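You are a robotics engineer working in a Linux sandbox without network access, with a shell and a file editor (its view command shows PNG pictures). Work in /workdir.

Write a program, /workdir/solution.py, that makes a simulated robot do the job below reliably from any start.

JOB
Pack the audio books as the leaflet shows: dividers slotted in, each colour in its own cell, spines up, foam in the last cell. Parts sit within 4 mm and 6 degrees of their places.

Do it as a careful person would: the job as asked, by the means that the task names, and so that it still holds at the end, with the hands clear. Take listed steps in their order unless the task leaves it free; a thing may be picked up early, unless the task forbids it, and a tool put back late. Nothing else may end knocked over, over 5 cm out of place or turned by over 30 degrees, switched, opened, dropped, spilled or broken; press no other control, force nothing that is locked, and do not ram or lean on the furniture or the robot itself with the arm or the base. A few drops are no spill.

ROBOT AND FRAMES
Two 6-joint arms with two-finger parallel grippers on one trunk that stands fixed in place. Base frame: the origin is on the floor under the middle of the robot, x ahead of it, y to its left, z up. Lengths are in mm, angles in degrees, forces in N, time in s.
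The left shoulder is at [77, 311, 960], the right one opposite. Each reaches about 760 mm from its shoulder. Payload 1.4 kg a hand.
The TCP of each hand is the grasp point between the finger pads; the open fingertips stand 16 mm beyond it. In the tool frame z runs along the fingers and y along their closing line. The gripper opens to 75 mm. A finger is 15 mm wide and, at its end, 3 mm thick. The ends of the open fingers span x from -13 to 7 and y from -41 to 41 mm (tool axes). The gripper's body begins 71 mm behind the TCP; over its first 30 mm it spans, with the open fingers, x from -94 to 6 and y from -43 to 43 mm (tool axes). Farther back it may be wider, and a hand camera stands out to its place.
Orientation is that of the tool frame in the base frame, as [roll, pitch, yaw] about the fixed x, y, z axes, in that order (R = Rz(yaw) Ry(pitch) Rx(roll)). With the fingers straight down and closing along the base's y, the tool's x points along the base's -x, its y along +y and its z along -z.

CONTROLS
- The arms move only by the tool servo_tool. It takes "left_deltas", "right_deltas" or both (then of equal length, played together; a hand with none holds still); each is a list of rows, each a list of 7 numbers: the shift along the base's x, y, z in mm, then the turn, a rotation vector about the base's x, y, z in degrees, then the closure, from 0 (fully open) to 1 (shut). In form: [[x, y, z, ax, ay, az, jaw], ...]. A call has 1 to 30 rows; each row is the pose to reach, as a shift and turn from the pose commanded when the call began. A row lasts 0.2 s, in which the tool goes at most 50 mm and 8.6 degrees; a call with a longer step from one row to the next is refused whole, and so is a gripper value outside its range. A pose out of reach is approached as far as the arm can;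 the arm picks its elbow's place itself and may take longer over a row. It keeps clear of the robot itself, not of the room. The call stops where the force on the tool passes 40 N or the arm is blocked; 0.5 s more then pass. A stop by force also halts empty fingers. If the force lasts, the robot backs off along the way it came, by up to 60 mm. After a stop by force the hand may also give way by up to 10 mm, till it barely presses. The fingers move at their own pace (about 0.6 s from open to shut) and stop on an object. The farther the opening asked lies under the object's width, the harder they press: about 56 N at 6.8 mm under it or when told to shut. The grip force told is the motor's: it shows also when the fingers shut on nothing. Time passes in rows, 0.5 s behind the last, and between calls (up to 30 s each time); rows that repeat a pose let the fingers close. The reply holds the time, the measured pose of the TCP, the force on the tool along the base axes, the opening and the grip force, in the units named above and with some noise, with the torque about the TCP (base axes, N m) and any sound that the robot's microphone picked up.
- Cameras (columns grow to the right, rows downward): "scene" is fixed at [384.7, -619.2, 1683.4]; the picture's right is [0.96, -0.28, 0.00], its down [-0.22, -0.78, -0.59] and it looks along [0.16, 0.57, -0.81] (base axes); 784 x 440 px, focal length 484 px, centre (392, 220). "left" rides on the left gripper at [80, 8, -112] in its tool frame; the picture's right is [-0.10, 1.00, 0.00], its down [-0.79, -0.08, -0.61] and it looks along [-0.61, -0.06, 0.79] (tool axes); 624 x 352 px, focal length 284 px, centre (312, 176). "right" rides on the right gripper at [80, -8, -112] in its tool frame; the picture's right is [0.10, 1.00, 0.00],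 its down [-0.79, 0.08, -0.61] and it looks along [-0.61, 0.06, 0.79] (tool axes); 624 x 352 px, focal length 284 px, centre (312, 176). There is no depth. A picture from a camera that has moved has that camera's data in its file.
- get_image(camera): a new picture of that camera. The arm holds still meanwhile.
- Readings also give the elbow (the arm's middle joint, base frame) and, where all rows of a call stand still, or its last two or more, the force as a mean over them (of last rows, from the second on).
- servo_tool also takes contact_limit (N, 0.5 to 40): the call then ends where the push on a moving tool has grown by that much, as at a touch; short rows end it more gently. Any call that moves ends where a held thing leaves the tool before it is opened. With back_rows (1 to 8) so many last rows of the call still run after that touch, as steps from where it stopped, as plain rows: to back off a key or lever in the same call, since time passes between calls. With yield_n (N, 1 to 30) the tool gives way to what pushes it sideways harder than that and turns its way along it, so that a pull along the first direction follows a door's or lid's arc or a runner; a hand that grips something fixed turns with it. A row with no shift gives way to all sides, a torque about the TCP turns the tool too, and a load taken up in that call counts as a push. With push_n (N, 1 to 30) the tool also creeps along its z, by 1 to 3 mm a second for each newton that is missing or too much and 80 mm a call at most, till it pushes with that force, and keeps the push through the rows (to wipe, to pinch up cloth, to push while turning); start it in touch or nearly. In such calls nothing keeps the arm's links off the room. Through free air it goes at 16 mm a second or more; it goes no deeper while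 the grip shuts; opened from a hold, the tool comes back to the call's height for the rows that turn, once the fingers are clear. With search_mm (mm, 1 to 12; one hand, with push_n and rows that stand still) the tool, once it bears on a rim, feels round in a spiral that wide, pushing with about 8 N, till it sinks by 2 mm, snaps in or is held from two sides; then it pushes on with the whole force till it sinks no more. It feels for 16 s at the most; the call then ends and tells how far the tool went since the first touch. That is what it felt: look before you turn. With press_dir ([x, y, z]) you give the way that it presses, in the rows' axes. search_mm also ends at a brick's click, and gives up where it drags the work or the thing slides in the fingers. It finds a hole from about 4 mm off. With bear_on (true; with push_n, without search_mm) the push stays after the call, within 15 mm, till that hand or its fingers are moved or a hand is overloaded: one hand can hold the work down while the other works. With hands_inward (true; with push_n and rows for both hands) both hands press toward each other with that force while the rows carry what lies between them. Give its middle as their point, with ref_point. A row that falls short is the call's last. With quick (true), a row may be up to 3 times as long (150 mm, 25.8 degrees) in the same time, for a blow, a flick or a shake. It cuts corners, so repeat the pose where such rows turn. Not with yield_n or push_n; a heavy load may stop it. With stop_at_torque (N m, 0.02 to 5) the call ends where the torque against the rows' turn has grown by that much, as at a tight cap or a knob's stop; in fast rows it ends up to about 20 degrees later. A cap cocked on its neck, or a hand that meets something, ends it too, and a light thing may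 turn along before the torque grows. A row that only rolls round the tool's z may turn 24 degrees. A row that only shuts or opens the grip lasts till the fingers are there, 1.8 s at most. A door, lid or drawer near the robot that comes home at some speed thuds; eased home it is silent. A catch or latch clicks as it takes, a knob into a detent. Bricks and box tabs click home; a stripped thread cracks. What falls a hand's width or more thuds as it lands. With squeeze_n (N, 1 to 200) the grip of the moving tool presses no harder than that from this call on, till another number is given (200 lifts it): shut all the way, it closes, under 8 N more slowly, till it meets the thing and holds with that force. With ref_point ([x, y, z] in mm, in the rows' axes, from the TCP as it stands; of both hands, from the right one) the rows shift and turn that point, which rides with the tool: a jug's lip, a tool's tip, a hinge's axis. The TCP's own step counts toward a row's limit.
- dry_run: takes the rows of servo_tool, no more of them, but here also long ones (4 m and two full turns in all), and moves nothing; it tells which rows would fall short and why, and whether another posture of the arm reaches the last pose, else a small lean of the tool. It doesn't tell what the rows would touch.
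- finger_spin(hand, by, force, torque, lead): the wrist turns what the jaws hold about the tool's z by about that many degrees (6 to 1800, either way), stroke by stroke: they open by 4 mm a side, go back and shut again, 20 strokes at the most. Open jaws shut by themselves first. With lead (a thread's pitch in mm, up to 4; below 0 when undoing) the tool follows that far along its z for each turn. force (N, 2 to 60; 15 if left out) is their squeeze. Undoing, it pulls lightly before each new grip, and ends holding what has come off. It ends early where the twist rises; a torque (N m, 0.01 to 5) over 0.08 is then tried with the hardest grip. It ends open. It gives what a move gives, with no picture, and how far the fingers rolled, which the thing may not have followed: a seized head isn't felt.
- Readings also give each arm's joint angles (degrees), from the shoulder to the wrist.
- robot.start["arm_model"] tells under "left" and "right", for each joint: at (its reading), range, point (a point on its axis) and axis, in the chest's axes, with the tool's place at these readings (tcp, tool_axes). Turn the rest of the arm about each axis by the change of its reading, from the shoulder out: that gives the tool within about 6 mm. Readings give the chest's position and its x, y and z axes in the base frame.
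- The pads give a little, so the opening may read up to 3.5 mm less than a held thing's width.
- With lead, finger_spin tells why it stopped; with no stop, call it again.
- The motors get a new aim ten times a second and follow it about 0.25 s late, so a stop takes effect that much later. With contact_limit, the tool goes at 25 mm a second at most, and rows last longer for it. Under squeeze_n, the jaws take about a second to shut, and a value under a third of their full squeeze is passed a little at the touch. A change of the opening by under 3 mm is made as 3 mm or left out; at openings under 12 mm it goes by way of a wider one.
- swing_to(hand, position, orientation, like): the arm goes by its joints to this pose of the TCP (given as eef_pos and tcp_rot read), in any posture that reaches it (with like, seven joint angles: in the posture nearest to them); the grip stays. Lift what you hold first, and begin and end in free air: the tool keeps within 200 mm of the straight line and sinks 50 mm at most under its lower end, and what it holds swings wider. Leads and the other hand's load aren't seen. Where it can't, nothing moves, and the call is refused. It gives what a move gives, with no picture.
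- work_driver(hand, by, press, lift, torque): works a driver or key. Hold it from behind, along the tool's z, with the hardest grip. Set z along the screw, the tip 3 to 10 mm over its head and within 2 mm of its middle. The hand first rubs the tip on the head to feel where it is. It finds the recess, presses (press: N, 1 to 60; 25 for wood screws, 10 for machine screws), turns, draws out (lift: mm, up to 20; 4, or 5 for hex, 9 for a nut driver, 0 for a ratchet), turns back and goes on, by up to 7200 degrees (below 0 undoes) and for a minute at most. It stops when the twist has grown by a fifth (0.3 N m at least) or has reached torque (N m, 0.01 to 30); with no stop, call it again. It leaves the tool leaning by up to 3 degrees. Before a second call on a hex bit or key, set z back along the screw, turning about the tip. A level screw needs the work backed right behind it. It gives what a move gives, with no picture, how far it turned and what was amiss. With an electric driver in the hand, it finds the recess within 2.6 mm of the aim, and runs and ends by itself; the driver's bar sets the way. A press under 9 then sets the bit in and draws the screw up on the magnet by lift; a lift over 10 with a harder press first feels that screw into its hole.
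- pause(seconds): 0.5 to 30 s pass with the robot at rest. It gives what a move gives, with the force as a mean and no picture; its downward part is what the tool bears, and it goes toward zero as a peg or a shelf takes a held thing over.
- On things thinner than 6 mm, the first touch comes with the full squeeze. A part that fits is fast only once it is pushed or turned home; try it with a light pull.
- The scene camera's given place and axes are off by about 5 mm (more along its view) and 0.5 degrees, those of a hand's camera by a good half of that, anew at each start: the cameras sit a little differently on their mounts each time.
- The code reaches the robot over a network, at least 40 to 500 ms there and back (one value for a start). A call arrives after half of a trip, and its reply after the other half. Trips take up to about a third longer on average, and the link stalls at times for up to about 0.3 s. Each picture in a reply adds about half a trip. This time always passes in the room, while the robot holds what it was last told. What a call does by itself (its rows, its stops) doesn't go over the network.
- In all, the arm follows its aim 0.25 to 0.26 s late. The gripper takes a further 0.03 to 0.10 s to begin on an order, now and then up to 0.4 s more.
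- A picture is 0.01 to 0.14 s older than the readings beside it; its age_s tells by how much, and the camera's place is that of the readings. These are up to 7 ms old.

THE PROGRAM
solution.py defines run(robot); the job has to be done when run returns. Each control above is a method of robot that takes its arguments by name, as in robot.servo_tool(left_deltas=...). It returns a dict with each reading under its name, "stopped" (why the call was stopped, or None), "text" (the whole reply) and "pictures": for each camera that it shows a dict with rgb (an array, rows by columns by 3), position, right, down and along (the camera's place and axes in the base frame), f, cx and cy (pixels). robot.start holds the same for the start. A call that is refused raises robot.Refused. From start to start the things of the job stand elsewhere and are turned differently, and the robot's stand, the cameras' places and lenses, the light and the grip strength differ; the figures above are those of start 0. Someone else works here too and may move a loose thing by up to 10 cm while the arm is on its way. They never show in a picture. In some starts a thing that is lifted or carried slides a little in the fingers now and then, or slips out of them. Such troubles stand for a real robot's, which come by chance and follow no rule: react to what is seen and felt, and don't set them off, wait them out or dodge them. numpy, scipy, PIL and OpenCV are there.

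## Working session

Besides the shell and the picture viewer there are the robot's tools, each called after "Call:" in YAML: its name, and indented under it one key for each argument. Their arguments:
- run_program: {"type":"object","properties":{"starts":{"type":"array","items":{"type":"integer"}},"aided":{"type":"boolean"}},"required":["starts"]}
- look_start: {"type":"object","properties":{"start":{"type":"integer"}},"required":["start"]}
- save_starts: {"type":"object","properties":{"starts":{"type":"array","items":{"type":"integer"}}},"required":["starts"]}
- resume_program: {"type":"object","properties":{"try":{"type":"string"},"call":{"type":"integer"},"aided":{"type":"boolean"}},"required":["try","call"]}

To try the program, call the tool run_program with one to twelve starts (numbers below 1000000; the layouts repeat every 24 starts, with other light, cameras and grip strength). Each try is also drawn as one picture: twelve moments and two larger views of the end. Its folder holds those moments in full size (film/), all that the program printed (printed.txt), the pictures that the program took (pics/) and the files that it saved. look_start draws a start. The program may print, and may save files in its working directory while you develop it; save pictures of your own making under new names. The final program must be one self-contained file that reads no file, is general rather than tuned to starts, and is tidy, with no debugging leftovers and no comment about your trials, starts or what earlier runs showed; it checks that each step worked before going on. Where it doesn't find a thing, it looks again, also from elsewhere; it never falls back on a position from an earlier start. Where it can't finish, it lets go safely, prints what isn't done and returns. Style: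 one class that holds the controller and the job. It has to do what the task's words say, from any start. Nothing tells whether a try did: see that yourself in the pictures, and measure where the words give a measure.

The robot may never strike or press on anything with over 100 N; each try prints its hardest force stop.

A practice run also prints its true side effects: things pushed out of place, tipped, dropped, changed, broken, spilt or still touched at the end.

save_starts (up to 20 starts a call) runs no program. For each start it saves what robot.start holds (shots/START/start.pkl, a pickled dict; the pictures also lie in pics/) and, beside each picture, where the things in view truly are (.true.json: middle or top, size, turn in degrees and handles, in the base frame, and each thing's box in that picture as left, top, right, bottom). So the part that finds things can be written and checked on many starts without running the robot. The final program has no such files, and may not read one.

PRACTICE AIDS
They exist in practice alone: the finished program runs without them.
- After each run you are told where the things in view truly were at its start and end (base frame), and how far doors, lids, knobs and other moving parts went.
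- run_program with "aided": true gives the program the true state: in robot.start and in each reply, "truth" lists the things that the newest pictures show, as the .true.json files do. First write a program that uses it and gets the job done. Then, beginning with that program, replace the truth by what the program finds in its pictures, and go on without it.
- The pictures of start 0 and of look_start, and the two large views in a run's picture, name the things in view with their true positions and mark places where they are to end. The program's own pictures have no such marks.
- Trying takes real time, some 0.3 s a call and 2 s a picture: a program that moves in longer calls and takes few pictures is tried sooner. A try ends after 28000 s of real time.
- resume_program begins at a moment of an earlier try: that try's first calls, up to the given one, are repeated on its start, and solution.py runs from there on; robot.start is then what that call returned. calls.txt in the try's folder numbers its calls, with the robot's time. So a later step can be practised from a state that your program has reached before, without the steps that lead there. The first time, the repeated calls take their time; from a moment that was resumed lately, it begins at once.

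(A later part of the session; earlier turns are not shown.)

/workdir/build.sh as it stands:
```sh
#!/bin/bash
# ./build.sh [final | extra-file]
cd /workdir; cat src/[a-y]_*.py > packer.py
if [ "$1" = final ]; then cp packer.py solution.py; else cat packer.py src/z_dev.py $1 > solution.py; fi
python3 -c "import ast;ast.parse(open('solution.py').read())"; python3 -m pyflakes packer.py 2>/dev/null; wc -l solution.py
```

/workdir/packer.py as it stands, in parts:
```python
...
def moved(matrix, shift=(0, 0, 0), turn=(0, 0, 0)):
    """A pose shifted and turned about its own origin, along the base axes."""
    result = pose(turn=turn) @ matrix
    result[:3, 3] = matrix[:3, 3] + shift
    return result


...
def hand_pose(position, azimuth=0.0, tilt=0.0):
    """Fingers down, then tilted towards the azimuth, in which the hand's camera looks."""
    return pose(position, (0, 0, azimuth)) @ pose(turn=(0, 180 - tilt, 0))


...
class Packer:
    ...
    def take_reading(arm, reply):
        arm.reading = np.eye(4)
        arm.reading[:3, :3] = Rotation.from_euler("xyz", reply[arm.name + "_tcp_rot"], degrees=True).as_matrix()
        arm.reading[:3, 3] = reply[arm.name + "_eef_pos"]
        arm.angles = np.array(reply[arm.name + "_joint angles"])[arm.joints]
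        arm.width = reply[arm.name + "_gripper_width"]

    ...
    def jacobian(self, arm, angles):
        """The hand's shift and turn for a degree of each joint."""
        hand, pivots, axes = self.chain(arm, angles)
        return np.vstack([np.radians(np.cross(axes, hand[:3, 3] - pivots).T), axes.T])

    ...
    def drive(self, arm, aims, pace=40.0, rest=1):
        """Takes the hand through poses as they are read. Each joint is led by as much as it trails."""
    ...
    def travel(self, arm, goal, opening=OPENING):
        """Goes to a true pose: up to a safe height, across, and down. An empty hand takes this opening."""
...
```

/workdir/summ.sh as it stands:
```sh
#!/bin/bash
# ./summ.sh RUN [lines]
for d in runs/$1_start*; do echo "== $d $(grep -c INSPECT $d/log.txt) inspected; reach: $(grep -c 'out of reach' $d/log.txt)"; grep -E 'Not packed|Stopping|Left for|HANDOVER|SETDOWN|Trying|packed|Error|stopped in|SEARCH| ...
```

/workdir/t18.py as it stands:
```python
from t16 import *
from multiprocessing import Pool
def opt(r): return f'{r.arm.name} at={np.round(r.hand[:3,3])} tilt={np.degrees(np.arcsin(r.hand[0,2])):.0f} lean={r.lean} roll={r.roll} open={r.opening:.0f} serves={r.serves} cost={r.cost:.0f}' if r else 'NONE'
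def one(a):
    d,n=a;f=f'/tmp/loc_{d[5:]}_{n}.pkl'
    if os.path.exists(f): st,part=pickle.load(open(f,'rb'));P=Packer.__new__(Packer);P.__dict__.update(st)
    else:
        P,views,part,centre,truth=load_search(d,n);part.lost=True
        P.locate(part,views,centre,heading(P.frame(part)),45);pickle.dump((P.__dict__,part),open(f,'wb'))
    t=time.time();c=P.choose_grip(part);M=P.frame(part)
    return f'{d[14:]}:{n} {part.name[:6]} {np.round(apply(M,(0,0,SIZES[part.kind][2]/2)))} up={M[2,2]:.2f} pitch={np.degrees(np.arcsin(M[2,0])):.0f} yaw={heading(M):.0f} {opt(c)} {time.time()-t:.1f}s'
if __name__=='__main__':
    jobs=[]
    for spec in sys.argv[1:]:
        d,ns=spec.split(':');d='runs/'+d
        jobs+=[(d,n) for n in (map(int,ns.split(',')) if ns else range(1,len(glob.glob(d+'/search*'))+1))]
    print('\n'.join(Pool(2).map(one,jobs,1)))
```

```bash
cd /workdir && export OMP_NUM_THREADS=1 OPENBLAS_NUM_THREADS=1 && rm -f /tmp/loc_* && cat rep.py | head -12; sed -i "s/^from multiprocessing import Pool/from multiprocessing import Pool\nRecord.__module__='packer_rec'/" t18.py && time python3 t18.py 015_start2:1,2 && time python3 t18.py 015_start2: 015_start5: 015_start13: 015_start20:
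```

```text
from offl import *
import types,gzip,os
g={};exec(compile(open('packer.py').read(),'packer','exec'),g);globals().update(g)
m=types.ModuleType('packer_rec');sys.modules['packer_rec']=m;m.Record=Record
def state(run,n):
    d=run if os.path.isdir(str(run)) else sorted(glob.glob(f'runs/*_start{run}'))[-1]
    st,v,things,a,k=pickle.load(gzip.open(f'{d}/fit{n:03d}.pkl'));P=Packer.__new__(Packer);P.__dict__.update(st)
    im=cv2.imread(f'{d}/view{v.id:03d}.png',-1);v.rgb=im[...,2::-1].astype(np.float32);v.hidden=im[...,3]<255;prepared(v)
    return P,v,things,a,k
def mont(ims,cols=2,w=780,out='v/m.png'):
    ims=[cv2.resize(i,(w,int(w*0.563)),interpolation=cv2.INTER_AREA) for i in ims]
    while len(ims)%cols: ims.append(ims[0]*0)
2:1 cross  [481. 478. 771.] up=1.00 pitch=-0 yaw=-0 left at=[-68.   0.  47.] tilt=8 lean=0 roll=0 open=22 serves=True cost=8 0.2s
2:2 cross  [ 503. -322.  785.] up=1.00 pitch=0 yaw=-1 right at=[-68.   0.  47.] tilt=8 lean=0 roll=0 open=22 serves=True cost=8 0.2s
2:1 cross  [481. 478. 771.] up=1.00 pitch=-0 yaw=-0 left at=[-68.   0.  47.] tilt=8 lean=0 roll=0 open=22 serves=True cost=8 0.2s
2:2 cross  [ 503. -322.  785.] up=1.00 pitch=0 yaw=-1 right at=[-68.   0.  47.] tilt=8 lean=0 roll=0 open=22 serves=True cost=8 0.2s
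2:3 blue c [422. 399. 782.] up=1.00 pitch=1 yaw=1 left at=[-12.   0.  69.] tilt=18 lean=0 roll=0 open=36 serves=True cost=18 0.3s
2:4 blue c [ 422. -192.  782.] up=1.00 pitch=0 yaw=0 right at=[-12.   0.  69.] tilt=18 lean=0 roll=0 open=36 serves=True cost=19 0.3s
2:5 white  [ 415. -283.  770.] up=0.01 pitch=0 yaw=0 NONE 1.0s
2:6 green  [411. 359. 782.] up=1.00 pitch=0 yaw=0 left at=[ 0.  0. 69.] tilt=5 lean=0 roll=0 open=36 serves=True cost=5 0.3s
2:7 orange [ 408. -137.  793.] up=0.93 pitch=0 yaw=1 right at=[ 0.  2. 66.] tilt=5 lean=-12 roll=0 open=40 serves=True cost=29 0.3s
2:8 orange [ 555. -196.  783.] up=0.99 pitch=-1 yaw=-0 right at=[-12.   0.  69.] tilt=18 lean=0 roll=0 open=36 serves=True cost=18 0.3s
2:9 purple [417. 335. 788.] up=0.83 pitch=0 yaw=0 left at=[ 0. -4. 61.] tilt=5 lean=30 roll=0 open=49 serves=True cost=69 1.1s
2:10 foam [453. 209. 773.] up=1.00 pitch=-0 yaw=10 left at=[ 0.  0. 67.] tilt=5 lean=0 roll=0 open=53 serves=True cost=5 0.2s
5:1 cross  [510. 502. 757.] up=-0.45 pitch=2 yaw=-4 left at=[ 0.  0. 18.] tilt=24 lean=0 roll=90 open=67 serves=False cost=330 4.2s
5:2 cross  [ 486. -354.  747.] up=-0.11 pitch=0 yaw=-0 NONE 1.0s
5:3 red ca [ 430. -158.  782.] up=1.00 pitch=1 yaw=1 right at=[-34.   0.  69.] tilt=33 lean=0 roll=0 open=36 serves=True cost=35 0.5s
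5:4 yellow [556. 385. 768.] up=-0.01 pitch=1 yaw=-0 left at=[ 0.  0. 18.] tilt=8 lean=0 roll=90 open=75 serves=False cost=297 1.5s
5:5 blue c [426. 397. 782.] up=1.00 pitch=0 yaw=1 left at=[-20.   0.  69.] tilt=24 lean=0 roll=0 open=36 serves=True cost=24 0.3s
5:6 blue c [ 420. -207.  787.] up=0.94 pitch=1 yaw=0 NONE 9.0s
5:7 green  [440. 359. 782.] up=1.00 pitch=-0 yaw=0 left at=[ 0.  0. 69.] tilt=5 lean=0 roll=0 open=36 serves=True cost=6 0.3s
5:8 orange [424. -97. 781.] up=0.70 pitch=-1 yaw=1 NONE 7.6s
5:9 orange [ 561. -222.  769.] up=-0.01 pitch=-0 yaw=0 right at=[ 0.  0. 18.] tilt=16 lean=0 roll=-90 open=75 serves=False cost=304 1.4s
5:10 purple [424. 345. 794.] up=0.96 pitch=1 yaw=-1 left at=[ 0. -2. 66.] tilt=5 lean=12 roll=0 open=40 serves=True cost=29 0.3s
5:11 foam [447. 231. 774.] up=1.00 pitch=-0 yaw=-5 left at=[-5.  0. 67.] tilt=12 lean=0 roll=0 open=53 serves=True cost=12 0.3s
13:1 cross  [491. 492. 771.] up=1.00 pitch=0 yaw=-0 left at=[-68.   0.  47.] tilt=8 lean=0 roll=0 open=22 serves=True cost=8 0.2s
13:2 cross  [ 491. -314.  771.] up=1.00 pitch=0 yaw=-0 right at=[-68.   0.  47.] tilt=8 lean=0 roll=0 open=22 serves=True cost=8 0.2s
13:3 red ca [ 430. -151.  782.] up=1.00 pitch=0 yaw=-0 right at=[ 0.  0. 69.] tilt=5 lean=0 roll=0 open=36 serves=True cost=5 0.2s
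13:4 blue c [423. 408. 782.] up=1.00 pitch=1 yaw=1 left at=[ 0.  0. 69.] tilt=5 lean=0 roll=0 open=36 serves=True cost=5 0.2s
13:5 blue c [ 424. -184.  782.] up=1.00 pitch=1 yaw=1 right at=[ 0.  0. 69.] tilt=5 lean=0 roll=0 open=36 serves=True cost=21 0.4s
13:6 white  [ 429. -225.  782.] up=1.00 pitch=0 yaw=-0 right at=[ 0.  0. 69.] tilt=5 lean=0 roll=0 open=36 serves=True cost=5 0.3s
13:7 orange [ 572. -161.  763.] up=0.09 pitch=10 yaw=5 right at=[ 0.  0. 18.] tilt=8 lean=0 roll=90 open=75 serves=False cost=276 1.7s
20:1 cross  [496. 488. 771.] up=1.00 pitch=-0 yaw=0 left at=[-68.   0.  47.] tilt=8 lean=0 roll=0 open=22 serves=True cost=8 0.2s
20:2 cross  [ 505. -311.  771.] up=1.00 pitch=0 yaw=-0 right at=[-68.   0.  47.] tilt=8 lean=0 roll=0 open=22 serves=True cost=8 0.2s
20:3 red ca [ 420. -153.  781.] up=1.00 pitch=-0 yaw=0 right at=[-28.   0.  69.] tilt=29 lean=0 roll=0 open=36 serves=True cost=29 0.4s
20:4 yellow [561. 360. 781.] up=1.00 pitch=-0 yaw=0 left at=[-5.  0. 69.] tilt=12 lean=0 roll=0 open=36 serves=True cost=12 0.3s
20:5 blue c [425. 427. 770.] up=-0.02 pitch=2 yaw=-0 left at=[ 0.  0. 17.] tilt=0 lean=0 roll=90 open=75 serves=False cost=284 1.3s
20:6 blue c [ 422. -192.  782.] up=1.00 pitch=0 yaw=1 right at=[-12.   0.  69.] tilt=18 lean=0 roll=0 open=36 serves=True cost=18 0.3s
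20:7 white  [ 447. -244.  796.] up=1.00 pitch=0 yaw=0 right at=[-5.  0. 69.] tilt=12 lean=0 roll=0 open=36 serves=True cost=12 0.3s
20:8 green  [426. 360. 782.] up=1.00 pitch=-0 yaw=0 left at=[ 0.  0. 69.] tilt=5 lean=0 roll=0 open=36 serves=True cost=5 0.2s
20:9 orange [ 437. -112.  782.] up=1.00 pitch=-0 yaw=-0 right at=[ 0.  0. 69.] tilt=5 lean=0 roll=0 open=36 serves=True cost=5 0.3s
20:10 orange [ 562. -219.  768.] up=0.00 pitch=-0 yaw=-1 right at=[ 0.  0. 18.] tilt=16 lean=0 roll=-90 open=75 serves=False cost=311 5.1s
20:11 purple [436. 334. 790.] up=0.83 pitch=-2 yaw=2 left at=[ 0. -4. 61.] tilt=5 lean=30 roll=0 open=49 serves=True cost=85 1.5s
20:12 foam [792. 254. 756.] up=-0.01 pitch=0 yaw=-89 NONE 2.2s
real	0m6.345s
user	0m11.509s
sys	0m0.656s

real	1m52.829s
user	3m32.933s
sys	0m5.847s
```

```bash
cd /workdir && export OMP_NUM_THREADS=1 OPENBLAS_NUM_THREADS=1 && python3 t17.py v/m.png 015_start2:5 015_start5:1,2,6,8 015_start20:12
```

```text
015_2   5 white  True  [ 415. -283.  770.] up 0.01 sc 317 [0.89 0.76 0.76] mk 1.5 0.4 4s
015_5   1 cross  True  [510. 502. 757.] up -0.45 sc 661 [0.66 0.78 0.57] mk 1.4 0.1 5s
015_5   2 cross  True  [ 486. -354.  747.] up -0.11 sc 830 [0.63 0.38 0.25] mk 1.7 0.2 5s
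015_5   6 blue c True  [ 420. -207.  787.] up 0.94 sc 197 [0.71 0.48 0.62] mk 0.7 0.7 4s
015_5   8 orange True  [424. -97. 781.] up 0.70 sc 367 [0.77 0.71 0.51] mk 1.8 1.7 4s
015_20 12 foam   True  [792. 254. 756.] up -0.01 sc 597 [0.11 0.74 0.81] mk 0.0 0.0 4s
```

View /workdir/v/m.png

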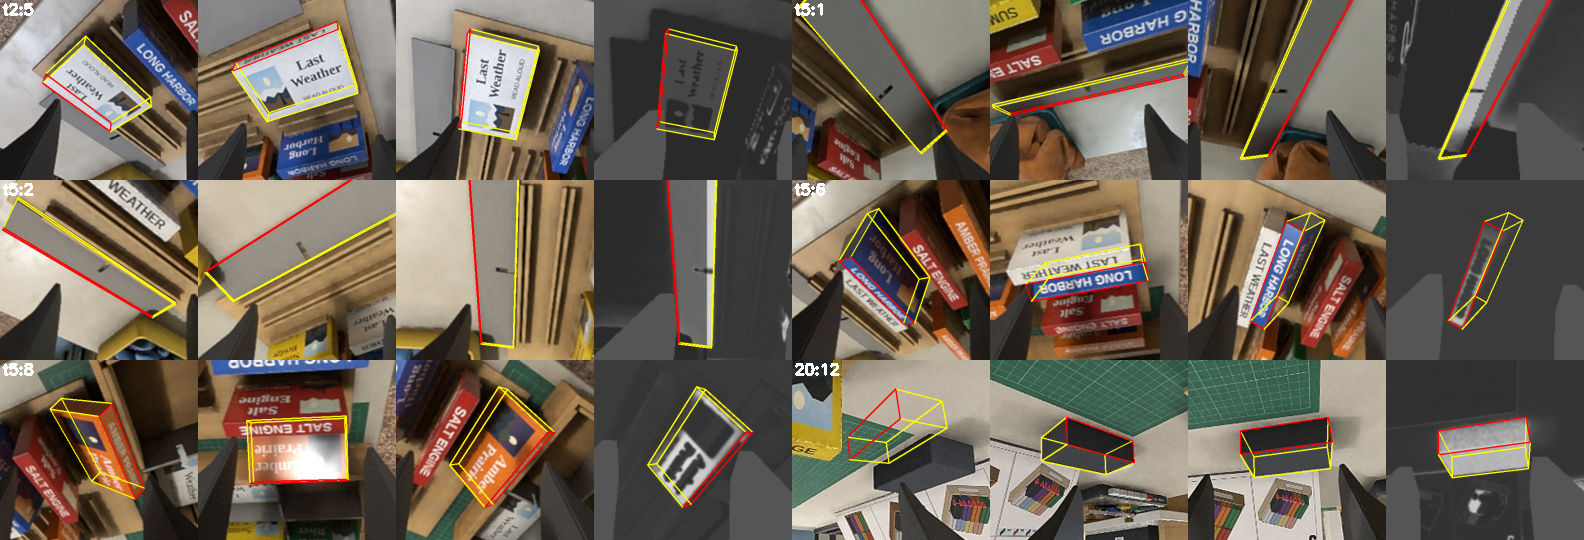

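Call:
run_program:
  starts: [100,101,102,103]

```text
start 100: the program ran to its end; ended at 284 s after 134 calls; force stops 0; side effects: none; picture: runs/020_start100/film.png
truly, at the start (base frame, mm): cassette box middle [619.0, 57.0, 768.0], turned -78.0 degrees; comb divider middle [445.0, 442.0, 770.0], turned 0.0 degrees; cross divider middle [445.0, 482.0, 770.0], turned 0.0 degrees; cross divider middle [445.0, -282.0, 770.0], turned 0.0 degrees; cross divider middle [445.0, -322.0, 770.0], turned 0.0 degrees; boxed cassette middle [379.0, -155.0, 781.0], turned -90.0 degrees; boxed cassette middle [511.0, 395.0, 781.0], turned -90.0 degrees; boxed cassette middle [511.0, -235.0, 781.0], turned -90.0 degrees; boxed cassette middle [511.0, 355.0, 781.0], turned -90.0 degrees; boxed cassette middle [379.0, -195.0, 781.0], turned -90.0 degrees; boxed cassette middle [379.0, 395.0, 781.0], turned -90.0 degrees; boxed cassette middle [379.0, -235.0, 781.0], turned -90.0 degrees; boxed cassette middle [511.0, 315.0, 781.0], turned -90.0 degrees; boxed cassette middle [379.0, 355.0, 781.0], turned -90.0 degrees; boxed cassette middle [511.0, -155.0, 781.0], turned -90.0 degrees; boxed cassette middle [379.0, -115.0, 781.0], turned -90.0 degrees
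truly, at the end (base frame, mm): cassette box middle [402.0, 25.0, 768.0], turned -88.0 degrees; comb divider middle [445.0, 442.0, 770.0], turned 0.0 degrees; cross divider middle [445.0, 482.0, 770.0], turned 0.0 degrees; cross divider middle [445.0, -282.0, 770.0], turned 0.0 degrees; cross divider middle [445.0, -322.0, 770.0], turned 0.0 degrees; boxed cassette middle [379.0, -155.0, 781.0], turned -90.0 degrees; boxed cassette middle [511.0, 395.0, 781.0], turned -90.0 degrees; boxed cassette middle [511.0, -235.0, 781.0], turned -90.0 degrees; boxed cassette middle [511.0, 355.0, 781.0], turned -90.0 degrees; boxed cassette middle [379.0, -195.0, 781.0], turned -90.0 degrees; boxed cassette middle [379.0, 395.0, 781.0], turned -90.0 degrees; boxed cassette middle [379.0, -235.0, 781.0], turned -90.0 degrees; boxed cassette middle [511.0, 315.0, 781.0], turned -90.0 degrees; boxed cassette middle [379.0, 355.0, 781.0], turned -90.0 degrees; boxed cassette middle [511.0, -155.0, 781.0], turned -90.0 degrees; boxed cassette middle [379.0, -115.0, 781.0], turned -90.0 degrees

start 101: the program ran to its end; ended at 1507 s after 799 calls; force stops 0; side effects: none; picture: runs/020_start101/film.png
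truly, at the start (base frame, mm): cassette box middle [635.0, 62.0, 768.0], turned -108.0 degrees; comb divider middle [495.0, 442.0, 770.0], turned 0.0 degrees; cross divider middle [495.0, 482.0, 770.0], turned 0.0 degrees; cross divider middle [495.0, -282.0, 770.0], turned 0.0 degrees; cross divider middle [495.0, -322.0, 770.0], turned 0.0 degrees; boxed cassette middle [429.0, -155.0, 781.0], turned -90.0 degrees; boxed cassette middle [561.0, 395.0, 781.0], turned -90.0 degrees; boxed cassette middle [561.0, -235.0, 781.0], turned -90.0 degrees; boxed cassette middle [561.0, 355.0, 781.0], turned -90.0 degrees; boxed cassette middle [429.0, -195.0, 781.0], turned -90.0 degrees; boxed cassette middle [429.0, 395.0, 781.0], turned -90.0 degrees; boxed cassette middle [429.0, -235.0, 781.0], turned -90.0 degrees; boxed cassette middle [561.0, 315.0, 781.0], turned -90.0 degrees; boxed cassette middle [429.0, 355.0, 781.0], turned -90.0 degrees; boxed cassette middle [561.0, -155.0, 781.0], turned -90.0 degrees; boxed cassette middle [429.0, -115.0, 781.0], turned -90.0 degrees
truly, at the end (base frame, mm): cassette box middle [452.0, 20.0, 768.0], turned -89.0 degrees; comb divider middle [454.0, 20.0, 773.0], turned -89.0 degrees; cross divider middle [452.0, 60.0, 773.0], turned 1.0 degrees; cross divider middle [454.0, -22.0, 773.0], turned 1.0 degrees; boxed cassette middle [511.0, 91.0, 784.0], turned -89.0 degrees; boxed cassette middle [511.0, 72.0, 784.0], turned -89.0 degrees; boxed cassette middle [510.0, 51.0, 784.0], turned -89.0 degrees; boxed cassette middle [512.0, 31.0, 784.0], turned -89.0 degrees; boxed cassette middle [511.0, 10.0, 784.0], turned -89.0 degrees; boxed cassette middle [512.0, -8.0, 784.0], turned -89.0 degrees; boxed cassette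 middle [512.0, -33.0, 784.0], turned -89.0 degrees; boxed cassette middle [511.0, -50.0, 784.0], turned -89.0 degrees; boxed cassette middle [397.0, 84.0, 784.0], turned -89.0 degrees; boxed cassette middle [392.0, 157.0, 775.0], turned -90.0 degrees; boxed cassette middle [396.0, 30.0, 784.0], turned -89.0 degrees; boxed cassette middle [394.0, 48.0, 784.0], turned -89.0 degrees

start 102: the program ran to its end; ended at 1220 s after 559 calls; force stops 0; side effects: none; picture: runs/020_start102/film.png
truly, at the start (base frame, mm): cassette box middle [598.0, 40.0, 768.0], turned -106.0 degrees; comb divider middle [395.0, 392.0, 770.0], turned 0.0 degrees; cross divider middle [395.0, 432.0, 770.0], turned 0.0 degrees; cross divider middle [395.0, -332.0, 770.0], turned 0.0 degrees; cross divider middle [395.0, -372.0, 770.0], turned 0.0 degrees; boxed cassette middle [329.0, -205.0, 781.0], turned -90.0 degrees; boxed cassette middle [461.0, 345.0, 781.0], turned -90.0 degrees; boxed cassette middle [461.0, -285.0, 781.0], turned -90.0 degrees; boxed cassette middle [461.0, 305.0, 781.0], turned -90.0 degrees; boxed cassette middle [329.0, -245.0, 781.0], turned -90.0 degrees; boxed cassette middle [329.0, 345.0, 781.0], turned -90.0 degrees; boxed cassette middle [329.0, -285.0, 781.0], turned -90.0 degrees; boxed cassette middle [461.0, 265.0, 781.0], turned -90.0 degrees; boxed cassette middle [329.0, 305.0, 781.0], turned -90.0 degrees; boxed cassette middle [461.0, -205.0, 781.0], turned -90.0 degrees; boxed cassette middle [329.0, -165.0, 781.0], turned -90.0 degrees
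truly, at the end (base frame, mm): cassette box middle [422.0, 0.0, 768.0], turned -89.0 degrees; comb divider middle [423.0, 1.0, 773.0], turned -89.0 degrees; cross divider middle [422.0, 0.0, 773.0], turned 1.0 degrees; boxed cassette middle [480.0, 71.0, 784.0], turned -89.0 degrees; boxed cassette middle [480.0, 54.0, 784.0], turned -89.0 degrees; boxed cassette middle [479.0, 29.0, 784.0], turned -90.0 degrees; boxed cassette middle [481.0, 10.0, 784.0], turned -90.0 degrees; boxed cassette middle [480.0, -10.0, 784.0], turned -89.0 degrees; boxed cassette middle [480.0, -30.0, 784.0], turned -89.0 degrees; boxed cassette middle [481.0, -52.0, 784.0], turned -90.0 degrees; boxed cassette middle [481.0, -69.0, 784.0], turned -90.0 degrees; boxed cassette middle [363.0, 52.0, 784.0], turned -90.0 degrees; boxed cassette middle [363.0, 70.0, 784.0], turned -89.0 degrees; boxed cassette middle [363.0, 13.0, 784.0], turned -89.0 degrees; boxed cassette middle [363.0, 31.0, 784.0], turned -89.0 degrees; boxed cassette middle [364.0, -30.0, 784.0], turned -90.0 degrees

start 103: the program ran to its end; ended at 1203 s after 563 calls; force stops 0; side effects: none; picture: runs/020_start103/film.png
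truly, at the start (base frame, mm): cassette box middle [646.0, 90.0, 768.0], turned -89.0 degrees; comb divider middle [495.0, 442.0, 770.0], turned 0.0 degrees; cross divider middle [495.0, 482.0, 770.0], turned 0.0 degrees; cross divider middle [495.0, -282.0, 770.0], turned 0.0 degrees; cross divider middle [495.0, -322.0, 770.0], turned 0.0 degrees; boxed cassette middle [429.0, -155.0, 781.0], turned -90.0 degrees; boxed cassette middle [561.0, 395.0, 781.0], turned -90.0 degrees; boxed cassette middle [561.0, -235.0, 781.0], turned -90.0 degrees; boxed cassette middle [561.0, 355.0, 781.0], turned -90.0 degrees; boxed cassette middle [429.0, -195.0, 781.0], turned -90.0 degrees; boxed cassette middle [429.0, 395.0, 781.0], turned -90.0 degrees; boxed cassette middle [429.0, -235.0, 781.0], turned -90.0 degrees; boxed cassette middle [561.0, 315.0, 781.0], turned -90.0 degrees; boxed cassette middle [429.0, 355.0, 781.0], turned -90.0 degrees; boxed cassette middle [561.0, -155.0, 781.0], turned -90.0 degrees; boxed cassette middle [429.0, -115.0, 781.0], turned -90.0 degrees
truly, at the end (base frame, mm): cassette box middle [450.0, 20.0, 768.0], turned -89.0 degrees; comb divider middle [451.0, 20.0, 773.0], turned -89.0 degrees; cross divider middle [451.0, 19.0, 773.0], turned 1.0 degrees; cross divider middle [452.0, -22.0, 773.0], turned 1.0 degrees; boxed cassette middle [508.0, 90.0, 784.0], turned -90.0 degrees; boxed cassette middle [509.0, 72.0, 784.0], turned -90.0 degrees; boxed cassette middle [508.0, 49.0, 784.0], turned -90.0 degrees; boxed cassette middle [509.0, 30.0, 784.0], turned -90.0 degrees; boxed cassette middle [508.0, 8.0, 784.0], turned -90.0 degrees; boxed cassette middle [510.0, -11.0, 784.0], turned -90.0 degrees; boxed cassette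 middle [509.0, -32.0, 784.0], turned -90.0 degrees; boxed cassette middle [510.0, -50.0, 784.0], turned -90.0 degrees; boxed cassette middle [394.0, 70.0, 784.0], turned -90.0 degrees; boxed cassette middle [392.0, 89.0, 784.0], turned -90.0 degrees; boxed cassette middle [393.0, 29.0, 784.0], turned -90.0 degrees; boxed cassette middle [392.0, 49.0, 784.0], turned -89.0 degrees
```

```bash
cd /workdir && ./summ.sh 020 30; tail -40 runs/020_start100/log.txt | cut -c1-200
```

```text
== runs/020_start100 0 inspected; reach: 2
Trying again: the left hand doesn't get to its place
Trying again: the left hand doesn't get to its place
Trying again: the left hand doesn't get to its place
Trying again: the left hand doesn't get to its place
Trying again: the left hand doesn't get to its place
Stopping: the left hand doesn't get to its place
Not packed: purple cassette, purple cassette, white cassette, green cassette, yellow cassette, blue cassette, red cassette, comb divider, cross divide
== runs/020_start101 17 inspected; reach: 15
Trying again: the left hand can't go where it should
Trying again: the left hand can't go where it should
Trying again: the left hand can't go where it should
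   !! call 348 641.6 stopped in row 8 (right hand): the held thing left the tool;  [[419.2, -237.0, 870.4]]
Trying again: the white cassette slipped out of the fingers
SEARCH 1 white cassette [ 429.5 -233.4  808. ]
FOUND True white cassette [ 419.6 -232.4  746.6   -0.    -0.3   -0.3] m=0.79
Trying again: the green cassette caught on the rim
Trying again: the green cassette caught on the rim
Trying again: the green cassette caught on the rim
Trying again: the green cassette caught on the rim
Trying again: the green cassette caught on the rim
Trying again: the green cassette caught on the rim
Trying again: the green cassette caught on the rim
Left for later: the green cassette caught on the rim
SETDOWN green cassette [392.2 154.  740.    0.    0.    0. ] #498
Trying again: the orange cassette caught on the rim
Trying again: the green cassette caught on the rim
Trying again: the green cassette caught on the rim
Trying again: the green cassette caught on the rim
Trying again: the green cassette caught on the rim
Trying again: the green cassette caught on the rim
Trying again: the far end of the green cassette doesn't go in
Trying again: the far end of the green cassette doesn't go in
Left for later: the far end of the green cassette doesn't go in
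SETDOWN green cassette [393.1 164.9 740.    0.    0.    0. ] #706
Trying again: the green cassette caught on the rim
Trying again: the green cassette caught on the rim
Trying again: the green cassette caught on the rim
Trying again: the green cassette caught on the rim
== runs/020_start102 19 inspected; reach: 4
Trying again: the cross divider isn't where it was
SEARCH 1 cross divider [390.7 434.9 746.3]
FOUND True cross divider [390.4 436.6 748.2   4.4  -0.5  -0.3] m=0.36
Trying again: the right rack isn't where it was
The box is packed.
== runs/020_start103 19 inspected; reach: 0
GRIP foam left at=[ 0.   4.6 49.2] tilt=5 lean=-38 roll=0 open=75 serves=False cost=231 #517
SETDOWN foam [392.1 196.1 740.    0.    0.    0. ] #531
The box is packed.
      try [ 1.9 -0.9 14.4 -0.2  0.8  0.2] [ 6.2 -5.6  7.5 -1.5 -1.5 -0. ]
      try [ 2.2 -1.  14.  -0.3  1.2 -0.1] [ 6.1 -5.6  7.5 -1.5 -1.5 -0. ]
      try [ 2.1 -1.  14.3 -0.3  1.   0.2] [ 6.2 -5.6  7.5 -1.5 -1.5 -0.1]
      try [ 1.6 -0.9 13.7 -0.1  0.7  0.1] [ 6.2 -5.5  7.5 -1.5 -1.5 -0.1]
      try [ 2.4  0.  13.7 -0.3  1.   0.1] [ 6.1 -5.5  7.5 -1.5 -1.5 -0.1]
      try [ 3.3 -0.  14.9 -0.5  1.3  0.1] [ 6.2 -5.7  7.5 -1.5 -1.5 -0.1]
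      try [ 2.5 -0.2 14.7 -0.4  1.1  0.1] [ 6.5 -5.8  7.5 -1.5 -1.5 -0.1]
      try [ 3.1 -0.4 14.9 -0.5  1.2  0.2] [ 6.5 -5.9  7.5 -1.5 -1.5 -0.1]
Trying again: the left hand doesn't get to its place
WALL left [-25.   85.3  50.    0.  170.    0. ] 2/2 from [420.3  21.7   4.5] #102
      fit 54 view 17 left boxx1 m=0.68 z=0.8
      try [-1.6 -1.9  7.   0.3  0.2 -0.1] [ 6.7 -6.   7.5 -1.5 -1.5 -0.1]
      try [-0.5 -1.5  9.3  0.2  0.4 -0.1] [ 5.7 -5.7  7.5 -1.4 -1.5 -0.1]
      try [ 2.3 -0.2 11.1 -0.2  1.   0.1] [ 5.1 -5.5  7.5 -1.4 -1.5 -0.1]
      try [ 1.9 -0.4 12.9 -0.2  1.   0.1] [ 5.2 -5.6  7.5 -1.4 -1.5 -0.1]
      try [ 1.6 -0.9 12.9 -0.1  0.9  0. ] [ 5.3 -5.7  7.5 -1.5 -1.5 -0.1]
      try [ 2.4 -1.  13.4 -0.2  0.9  0.2] [ 5.2 -5.7  7.5 -1.5 -1.5 -0.1]
      try [ 2.4 -0.2 14.5 -0.2  1.1 -0. ] [ 5.3 -5.6  7.5 -1.5 -1.5 -0.1]
      try [ 2.4 -1.2 14.3 -0.2  1.   0.2] [ 5.4 -5.7  7.5 -1.5 -1.5 -0.1]
      try [ 3.1 -0.3 13.8 -0.4  1.2  0.2] [ 5.5 -5.6  7.5 -1.5 -1.5 -0.1]
      try [ 2.6 -0.7 13.4 -0.3  1.   0.2] [ 5.7 -5.7  7.5 -1.5 -1.5 -0.1]
      try [ 1.4 -0.9 12.9 -0.2  1.   0.1] [ 5.8 -5.7  7.5 -1.5 -1.5 -0.1]
      try [ 2.1 -1.4 13.6 -0.1  0.9  0. ] [ 5.8 -5.7  7.5 -1.5 -1.5 -0.1]
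Trying again: the left hand doesn't get to its place
WALL left [-25.   85.3  50.    0.  170.    0. ] 2/2 from [420.3  21.7   4.5] #118
      fit 55 view 18 left boxx1 m=0.64 z=1.0
      try [ 2.  -0.3 15.3 -0.2  0.9 -0.1] [ 5.8 -5.6  7.5 -1.5 -1.5 -0.1]
      try [ 3.4 -0.5 14.4 -0.3  1.2  0. ] [ 5.7 -5.7  7.5 -1.5 -1.5 -0.1]
      try [ 2.5 -0.5 13.4 -0.4  1.3  0.1] [ 6.  -5.7  7.5 -1.5 -1.5 -0.2]
      try [ 1.7 -0.9 14.4 -0.2  1.   0. ] [ 6.1 -5.8  7.5 -1.5 -1.5 -0.2]
      try [ 2.1 -1.4 14.3 -0.3  1.1  0.1] [ 6.1 -5.8  7.5 -1.5 -1.5 -0.2]
      try [ 1.  -1.8 13.5 -0.1  0.8  0.1] [ 6.1 -5.7  7.5 -1.5 -1.5 -0.2]
      try [ 1.4 -1.6 14.1 -0.1  0.8  0.1] [ 5.9 -5.5  7.5 -1.5 -1.5 -0.2]
      try [ 1.9 -0.8 14.6 -0.2  1.   0. ] [ 5.8 -5.3  7.5 -1.5 -1.5 -0.1]
      try [ 3.  -0.5 14.7 -0.4  1.3  0.1] [ 5.7 -5.3  7.5 -1.5 -1.5 -0.2]
      try [ 1.9 -0.4 12.6 -0.2  1.   0. ] [ 5.9 -5.4  7.5 -1.5 -1.5 -0.2]
      try [ 1.5 -1.3 13.4 -0.1  0.8  0. ] [ 6.  -5.4  7.5 -1.5 -1.5 -0.2]
      try [ 2.  -1.2 13.9 -0.2  0.9  0.1] [ 5.9 -5.3  7.5 -1.5 -1.5 -0.2]
Stopping: the left hand doesn't get to its place
Not packed: purple cassette, purple cassette, white cassette, green cassette, yellow cassette, blue cassette, red cassette, comb divider, cross divider, orange cassette, red cassette, green cassette, 
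```

```bash
cd /workdir && grep -v '^      fit' runs/020_start100/log.txt | head -45 | cut -c1-220; sed -n 30,60p runs/020_start100/calls.txt | cut -c1-200
```

```text
   place rack [460. 370.] 4 0.39
   place rack [ 456. -218.] 0 0.50
   place box [630.  52.] 10 0.95
   place foam [545. 215.] -10 0.95
SURVEY box [629.6  57.3  11.9] foam [545.2 220.6 -11.7] 0.72 pur pur whi gre yel blu red com cro ora red gre blu ora whi yel cro cro foa
WALL left [-25.   85.3  50.4   0.  160.    0. ] 8/8 from [629.6  57.3  11.9] #23
   !! call 27 76.6 left hand out of reach, approached as far as the arm can: row 4 (row 4: the arm can't take that pose from this posture; short by 6.0 mm and 0.0 degrees) [[573.4, 133.1, 826.4]]
      try [12.2  5.8 -8.5 -1.1  0.8  0.8] [0. 0. 0. 0. 0. 0.]
Trying again: the left hand doesn't get to its place
   !! call 28 78.0 left hand out of reach, approached as far as the arm can: row 3 (row 3: the arm can't take that pose from this posture; short by 12.0 mm and 0.0 degrees) [[580.5, 129.5, 849.8]]
WALL left [-25.   85.3  50.4   0.  150.    0. ] 8/8 from [631.9  54.7  12.4] #29
      try [ 7.4  4.5  8.  -0.9  1.4 -0.1] [0. 0. 0. 0. 0. 0.]
      try [ 5.2  0.8  5.5 -0.6  1.   0. ] [ 1.9 -2.3  6.4 -0.1 -0.9 -0.3]
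      try [ 5.6  2.   8.4 -0.6  0.8  0.2] [ 2.7 -2.4  7.5 -0.2 -1.5 -0.4]
      try [ 7.1  1.2  7.9 -0.6  0.9  0.4] [ 3.1 -3.3  7.5 -0.4 -1.5 -0.4]
      try [ 3.6  1.4  7.1 -0.4  0.6  0.1] [ 4.4 -3.5  7.5 -0.5 -1.5 -0.4]
      try [ 6.2  0.8  7.2 -0.5  0.9  0.3] [ 4.4 -4.1  7.5 -0.6 -1.5 -0.4]
      try [ 2.3  0.8  6.9 -0.4  0.5  0.1] [ 5.3 -4.2  7.5 -0.7 -1.5 -0.4]
      try [ 2.5 -1.3  6.6 -0.1  0.5  0.1] [ 5.1 -4.5  7.5 -0.7 -1.5 -0.5]
   closed 10.9
WALL left [-25.   85.3  50.    0.  170.    0. ] 2/2 from [416.8  21.7   4.3] #54
      try [ 0.9 -0.3  9.1 -0.3  0.3  0.3] [ 4.9 -4.4  7.5 -0.7 -1.5 -0.5]
      try [ 2.9  0.5 12.2 -0.5  1.   0.4] [ 4.8 -4.4  7.5 -0.8 -1.5 -0.4]
      try [ 3.  -0.7 13.1 -0.4  0.9  0.3] [ 5.1 -4.7  7.5 -1.1 -1.5 -0.4]
      try [ 1.2 -0.3 12.3 -0.4  0.6  0.1] [ 5.3 -4.7  7.5 -1.2 -1.5 -0.3]
      try [ 2.3 -1.6 12.1 -0.1  0.8  0.3] [ 5.2 -4.7  7.5 -1.3 -1.5 -0.3]
      try [ 2.1 -0.3 12.3 -0.3  0.9  0.2] [ 5.3 -4.6  7.5 -1.3 -1.5 -0.3]
      try [ 4.2 -0.2 12.1 -0.4  1.2  0.3] [ 5.4 -4.6  7.5 -1.4 -1.5 -0.3]
      try [ 0.3  0.6 12.8 -0.2  0.8 -0. ] [ 6.4 -4.7  7.5 -1.5 -1.5 -0.3]
      try [ 1.5 -0.6 14.3 -0.3  0.9  0.2] [ 6.1 -5.   7.5 -1.5 -1.5 -0.3]
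      try [ 2.8  0.1 14.3 -0.3  1.1  0.3] [ 6.  -5.   7.5 -1.5 -1.5 -0.3]
      try [ 1.8 -0.1 12.6 -0.2  0.8  0.2] [ 6.2 -5.2  7.5 -1.5 -1.5 -0.2]
      try [ 0.6 -1.4 11.  -0.1  0.8  0.3] [ 6.2 -5.3  7.5 -1.5 -1.5 -0.2]
Trying again: the left hand doesn't get to its place
WALL left [-25.   85.3  50.    0.  170.    0. ] 2/2 from [419.7  22.6   4.6] #70
      try [ 2.3 -1.3 16.1 -0.1  1.1  0.2] [ 6.  -5.2  7.5 -1.5 -1.5 -0.2]
      try [ 1.5 -1.4 12.8 -0.2  0.9  0.1] [ 6.  -5.1  7.5 -1.5 -1.5 -0.2]
      try [ 1.6 -0.5 13.1 -0.1  0.9  0. ] [ 5.9 -5.   7.5 -1.5 -1.5 -0.2]
      try [ 1.7 -0.7 13.9 -0.2  1.   0. ] [ 5.8 -5.   7.5 -1.5 -1.5 -0.2]
      try [ 2.4  0.2 13.  -0.3  1.1  0.2] [ 5.8 -5.   7.5 -1.5 -1.5 -0.2]
      try [ 2.8  0.2 13.3 -0.2  1.1  0.2] [ 5.9 -5.2  7.5 -1.5 -1.5 -0.2]
      try [ 1.5 -1.2 13.7 -0.1  0.9  0.1] [ 6.1 -5.4  7.5 -1.5 -1.5 -0.1]
      try [ 2.  -0.8 12.6 -0.1  0.9  0.1] [ 6.  -5.3  7.5 -1.5 -1.5 -0.1]
      try [ 2.9 -0.6 14.  -0.2  1.   0.1] [ 6.1 -5.3  7.5 -1.5 -1.5 -0.1]
      try [ 2.5 -1.  13.7 -0.2  1.   0.1] [ 6.3 -5.3  7.5 -1.5 -1.5 -0.1]
30 83.7 s servo_tool
31 84.0 s get_image
32 86.3 s servo_tool
33 87.9 s servo_tool
34 89.6 s servo_tool
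35 91.5 s servo_tool
36 93.4 s servo_tool
37 95.2 s servo_tool
38 97.1 s servo_tool
39 98.8 s servo_tool
40 102.0 s servo_tool
41 103.5 s servo_tool
42 105.4 s servo_tool
43 107.7 s servo_tool
44 109.8 s servo_tool
45 111.7 s servo_tool
46 113.5 s servo_tool
47 115.5 s servo_tool
48 117.2 s servo_tool
49 118.8 s servo_tool
50 120.3 s servo_tool
51 122.6 s servo_tool
52 126.2 s servo_tool
53 126.6 s get_image
54 129.5 s dry_run
55 132.6 s servo_tool
56 132.9 s get_image
57 134.9 s servo_tool
58 136.6 s servo_tool
59 138.5 s servo_tool
60 140.3 s servo_tool
```

View /workdir/runs/020_start100/film.png

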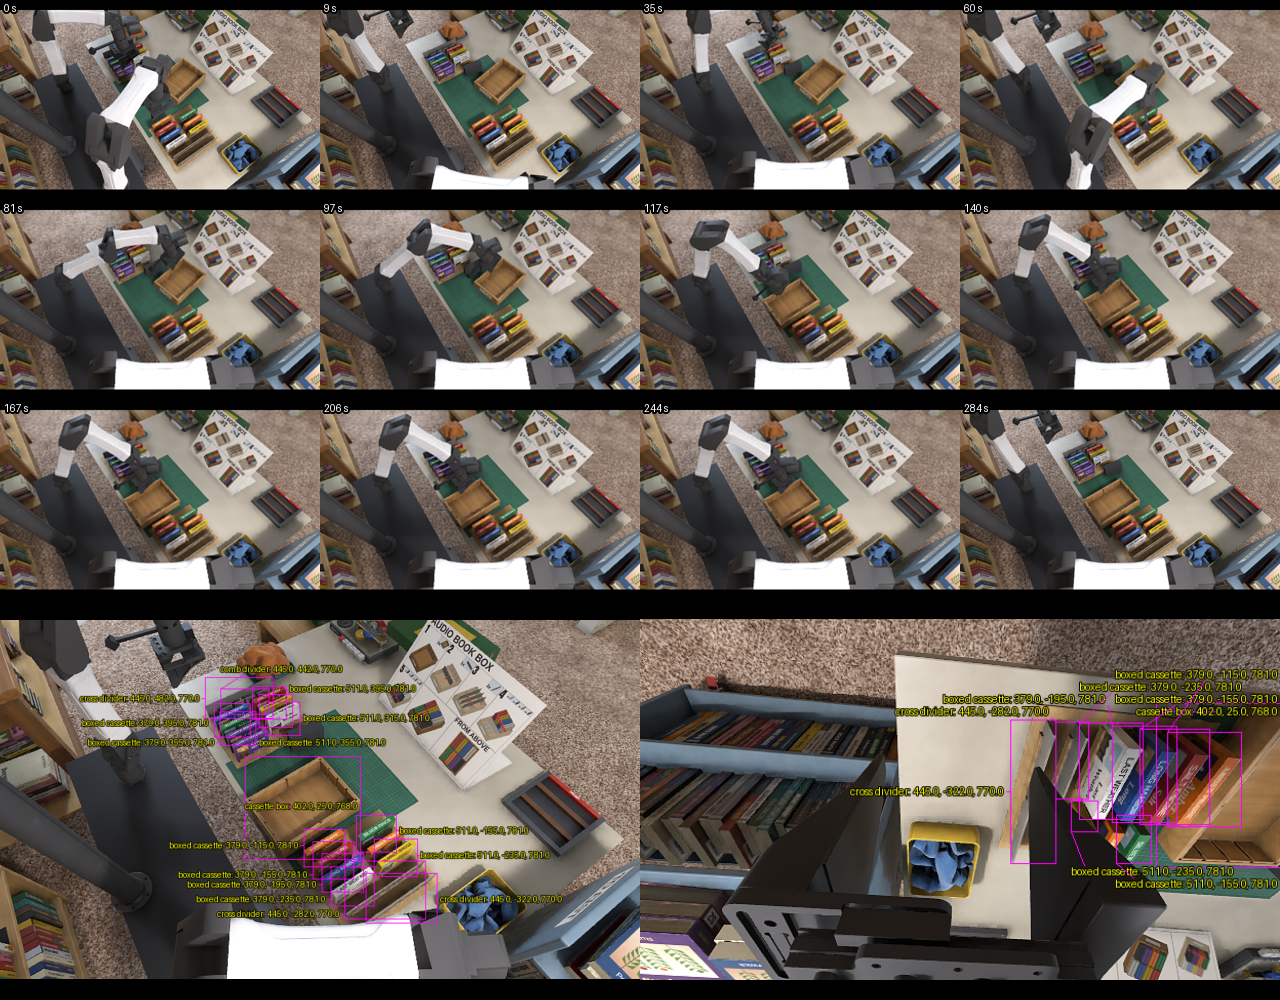

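```bash
cd /workdir && cat > ex8.py <<'EOF'
def _main(P):
    R=P.robot.r;arm=P.arms[0]
    def go(rows,show=False):
        rep=R.servo_tool(left_deltas=[[*r,0,0,0,0] for r in rows]);P.take_reading(arm,rep)
        if show: print('   TEXT',[l for l in rep['text'].split('\n') if not l.startswith(('clock','left_','right_','chest'))])
        return arm.reading[:3,3].copy()
    for trial,(start,step,n) in enumerate((((560,133,830),(0,0,12),8),((540,133,830),(12,0,0),8),((540,133,830),(30,0,0),4),((560,133,860),(6,0,-6),8),((560,133,830),(0,0,40),3))):
        P.travel(arm,hand_pose((450,200,900),0,20))
        hand=hand_pose(start,12,20);P.drive(arm,[hand],rest=5)
        cmd=arm.command[:3,3].copy();print('TRIAL',trial,'cmd',cmd,'read',arm.reading[:3,3],arm.angles)
        rows=[np.array(step)*k for k in range(1,n+1)]
        r=go(rows,True);print('  rows',np.array(rows)[[0,-1]]+cmd,'read',r,arm.angles)
        r=go([(0,0,0)]*5,True);print('  rest',r,arm.angles);r0=r;rot0=arm.reading.copy()
        # come back by a known step, and from the lead infer where the command was
        back=np.array([-100,40,0.]);a0=arm.angles
        r=go([back*k/5 for k in range(1,6)]+[back]*4,True)
        lead=P.jacobian(arm,arm.angles)@(P.SAG+P.PLAY*np.sign(arm.angles-a0))
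        print('  back',r,'lead',lead[:3],'=> command after short was',r+lead[:3]-back,' minus reading',r+lead[:3]-back-r0)
        arm.command=moved(arm.reading,lead[:3],lead[3:]);arm.trim=np.zeros(6)
EOF
./build.sh ex8.py; grep -v '^      fit' runs/020_start101/log.txt | grep -n -B3 -A3 "can't go" | cut -c1-220 | head -50
```

```text
2053 solution.py
74-   !! call 149 274.8 left hand out of reach, approached as far as the arm can: row 8 (row 8: the arm can't take that pose from this posture; short by 12.0 mm and 0.0 degrees) [[562.4, 393.3, 875.3]]
75-   shift [ 62.1 376.1  71. ] [171.1 374.4  72.5] #149
76-   !! call 150 275.9 left hand out of reach, approached as far as the arm can: row 2 (row 2: the arm can't take that pose from this posture; short by 22.0 mm and 0.0 degrees) [[556.3, 391.7, 877.8]]
77:Trying again: the left hand can't go where it should
78-   !! call 151 277.1 left hand out of reach, approached as far as the arm can: row 3 (row 3: joint 4 at its end (1 is at the shoulder); short by 11.0 mm and 0.0 degrees) [[556.5, 392.3, 886.4]]
79-   shift [ 55.7 375.   82.7] [164.6 373.5  83. ] #151
80-   !! call 152 278.4 left hand out of reach, approached as far as the arm can: row 2 (row 2: joint 4 at its end (1 is at the shoulder); short by 9.0 mm and 0.0 degrees) [[544.1, 389.6, 858.2]]
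81:Trying again: the left hand can't go where it should
82-   !! call 153 279.4 left hand out of reach, approached as far as the arm can: row 2 (row 2: the arm can't take that pose from this posture; short by 11.0 mm and 0.0 degrees) [[552.5, 390.6, 871.3]]
83-   shift [ 49.1 373.3  69.1] [158.1 371.1  65.5] #153
84-   !! call 154 280.5 left hand out of reach, approached as far as the arm can: row 2 (row 2: joint 4 at its end (1 is at the shoulder); short by 22.0 mm and 0.0 degrees) [[551.9, 391.3, 882.1]]
85:Trying again: the left hand can't go where it should
86-   !! call 155 281.7 left hand out of reach, approached as far as the arm can: row 3 (row 3: joint 4 at its end (1 is at the shoulder); short by 9.0 mm and 0.0 degrees) [[549.1, 390.2, 881.3]]
87-   shift [ 45.8 372.8  79.1] [154.7 370.7  75.5] #155
88-   !! call 156 282.8 left hand out of reach, approached as far as the arm can: row 2 (row 2: the arm can't take that pose from this posture; short by 20.0 mm and 0.0 degrees) [[551.7, 391.3, 896.6]]
```

Call:
run_program:
  starts: [100]
  aided: true

```text
start 100: the program ran to its end; ended at 52 s after 21 calls; force stops 0; side effects: none; picture: runs/021_start100/film.png
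truly, at the start (base frame, mm): cassette box middle [619.0, 57.0, 768.0], turned -78.0 degrees; comb divider middle [445.0, 442.0, 770.0], turned 0.0 degrees; cross divider middle [445.0, 482.0, 770.0], turned 0.0 degrees; cross divider middle [445.0, -282.0, 770.0], turned 0.0 degrees; cross divider middle [445.0, -322.0, 770.0], turned 0.0 degrees; boxed cassette middle [379.0, -155.0, 781.0], turned -90.0 degrees; boxed cassette middle [511.0, 395.0, 781.0], turned -90.0 degrees; boxed cassette middle [511.0, -235.0, 781.0], turned -90.0 degrees; boxed cassette middle [511.0, 355.0, 781.0], turned -90.0 degrees; boxed cassette middle [379.0, -195.0, 781.0], turned -90.0 degrees; boxed cassette middle [379.0, 395.0, 781.0], turned -90.0 degrees; boxed cassette middle [379.0, -235.0, 781.0], turned -90.0 degrees; boxed cassette middle [511.0, 315.0, 781.0], turned -90.0 degrees; boxed cassette middle [379.0, 355.0, 781.0], turned -90.0 degrees; boxed cassette middle [511.0, -155.0, 781.0], turned -90.0 degrees; boxed cassette middle [379.0, -115.0, 781.0], turned -90.0 degrees
truly, at the end (base frame, mm): cassette box middle [592.0, 75.0, 768.0], turned -80.0 degrees; comb divider middle [445.0, 442.0, 770.0], turned 0.0 degrees; cross divider middle [445.0, 482.0, 770.0], turned 0.0 degrees; cross divider middle [445.0, -282.0, 770.0], turned 0.0 degrees; cross divider middle [445.0, -322.0, 770.0], turned 0.0 degrees; boxed cassette middle [379.0, -155.0, 781.0], turned -90.0 degrees; boxed cassette middle [511.0, 395.0, 781.0], turned -90.0 degrees; boxed cassette middle [511.0, -235.0, 781.0], turned -90.0 degrees; boxed cassette middle [511.0, 355.0, 781.0], turned -90.0 degrees; boxed cassette middle [379.0, -195.0, 781.0], turned -90.0 degrees; boxed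 cassette middle [379.0, 395.0, 781.0], turned -90.0 degrees; boxed cassette middle [379.0, -235.0, 781.0], turned -90.0 degrees; boxed cassette middle [511.0, 315.0, 781.0], turned -90.0 degrees; boxed cassette middle [379.0, 355.0, 781.0], turned -90.0 degrees; boxed cassette middle [511.0, -155.0, 781.0], turned -90.0 degrees; boxed cassette middle [379.0, -115.0, 781.0], turned -90.0 degrees
```

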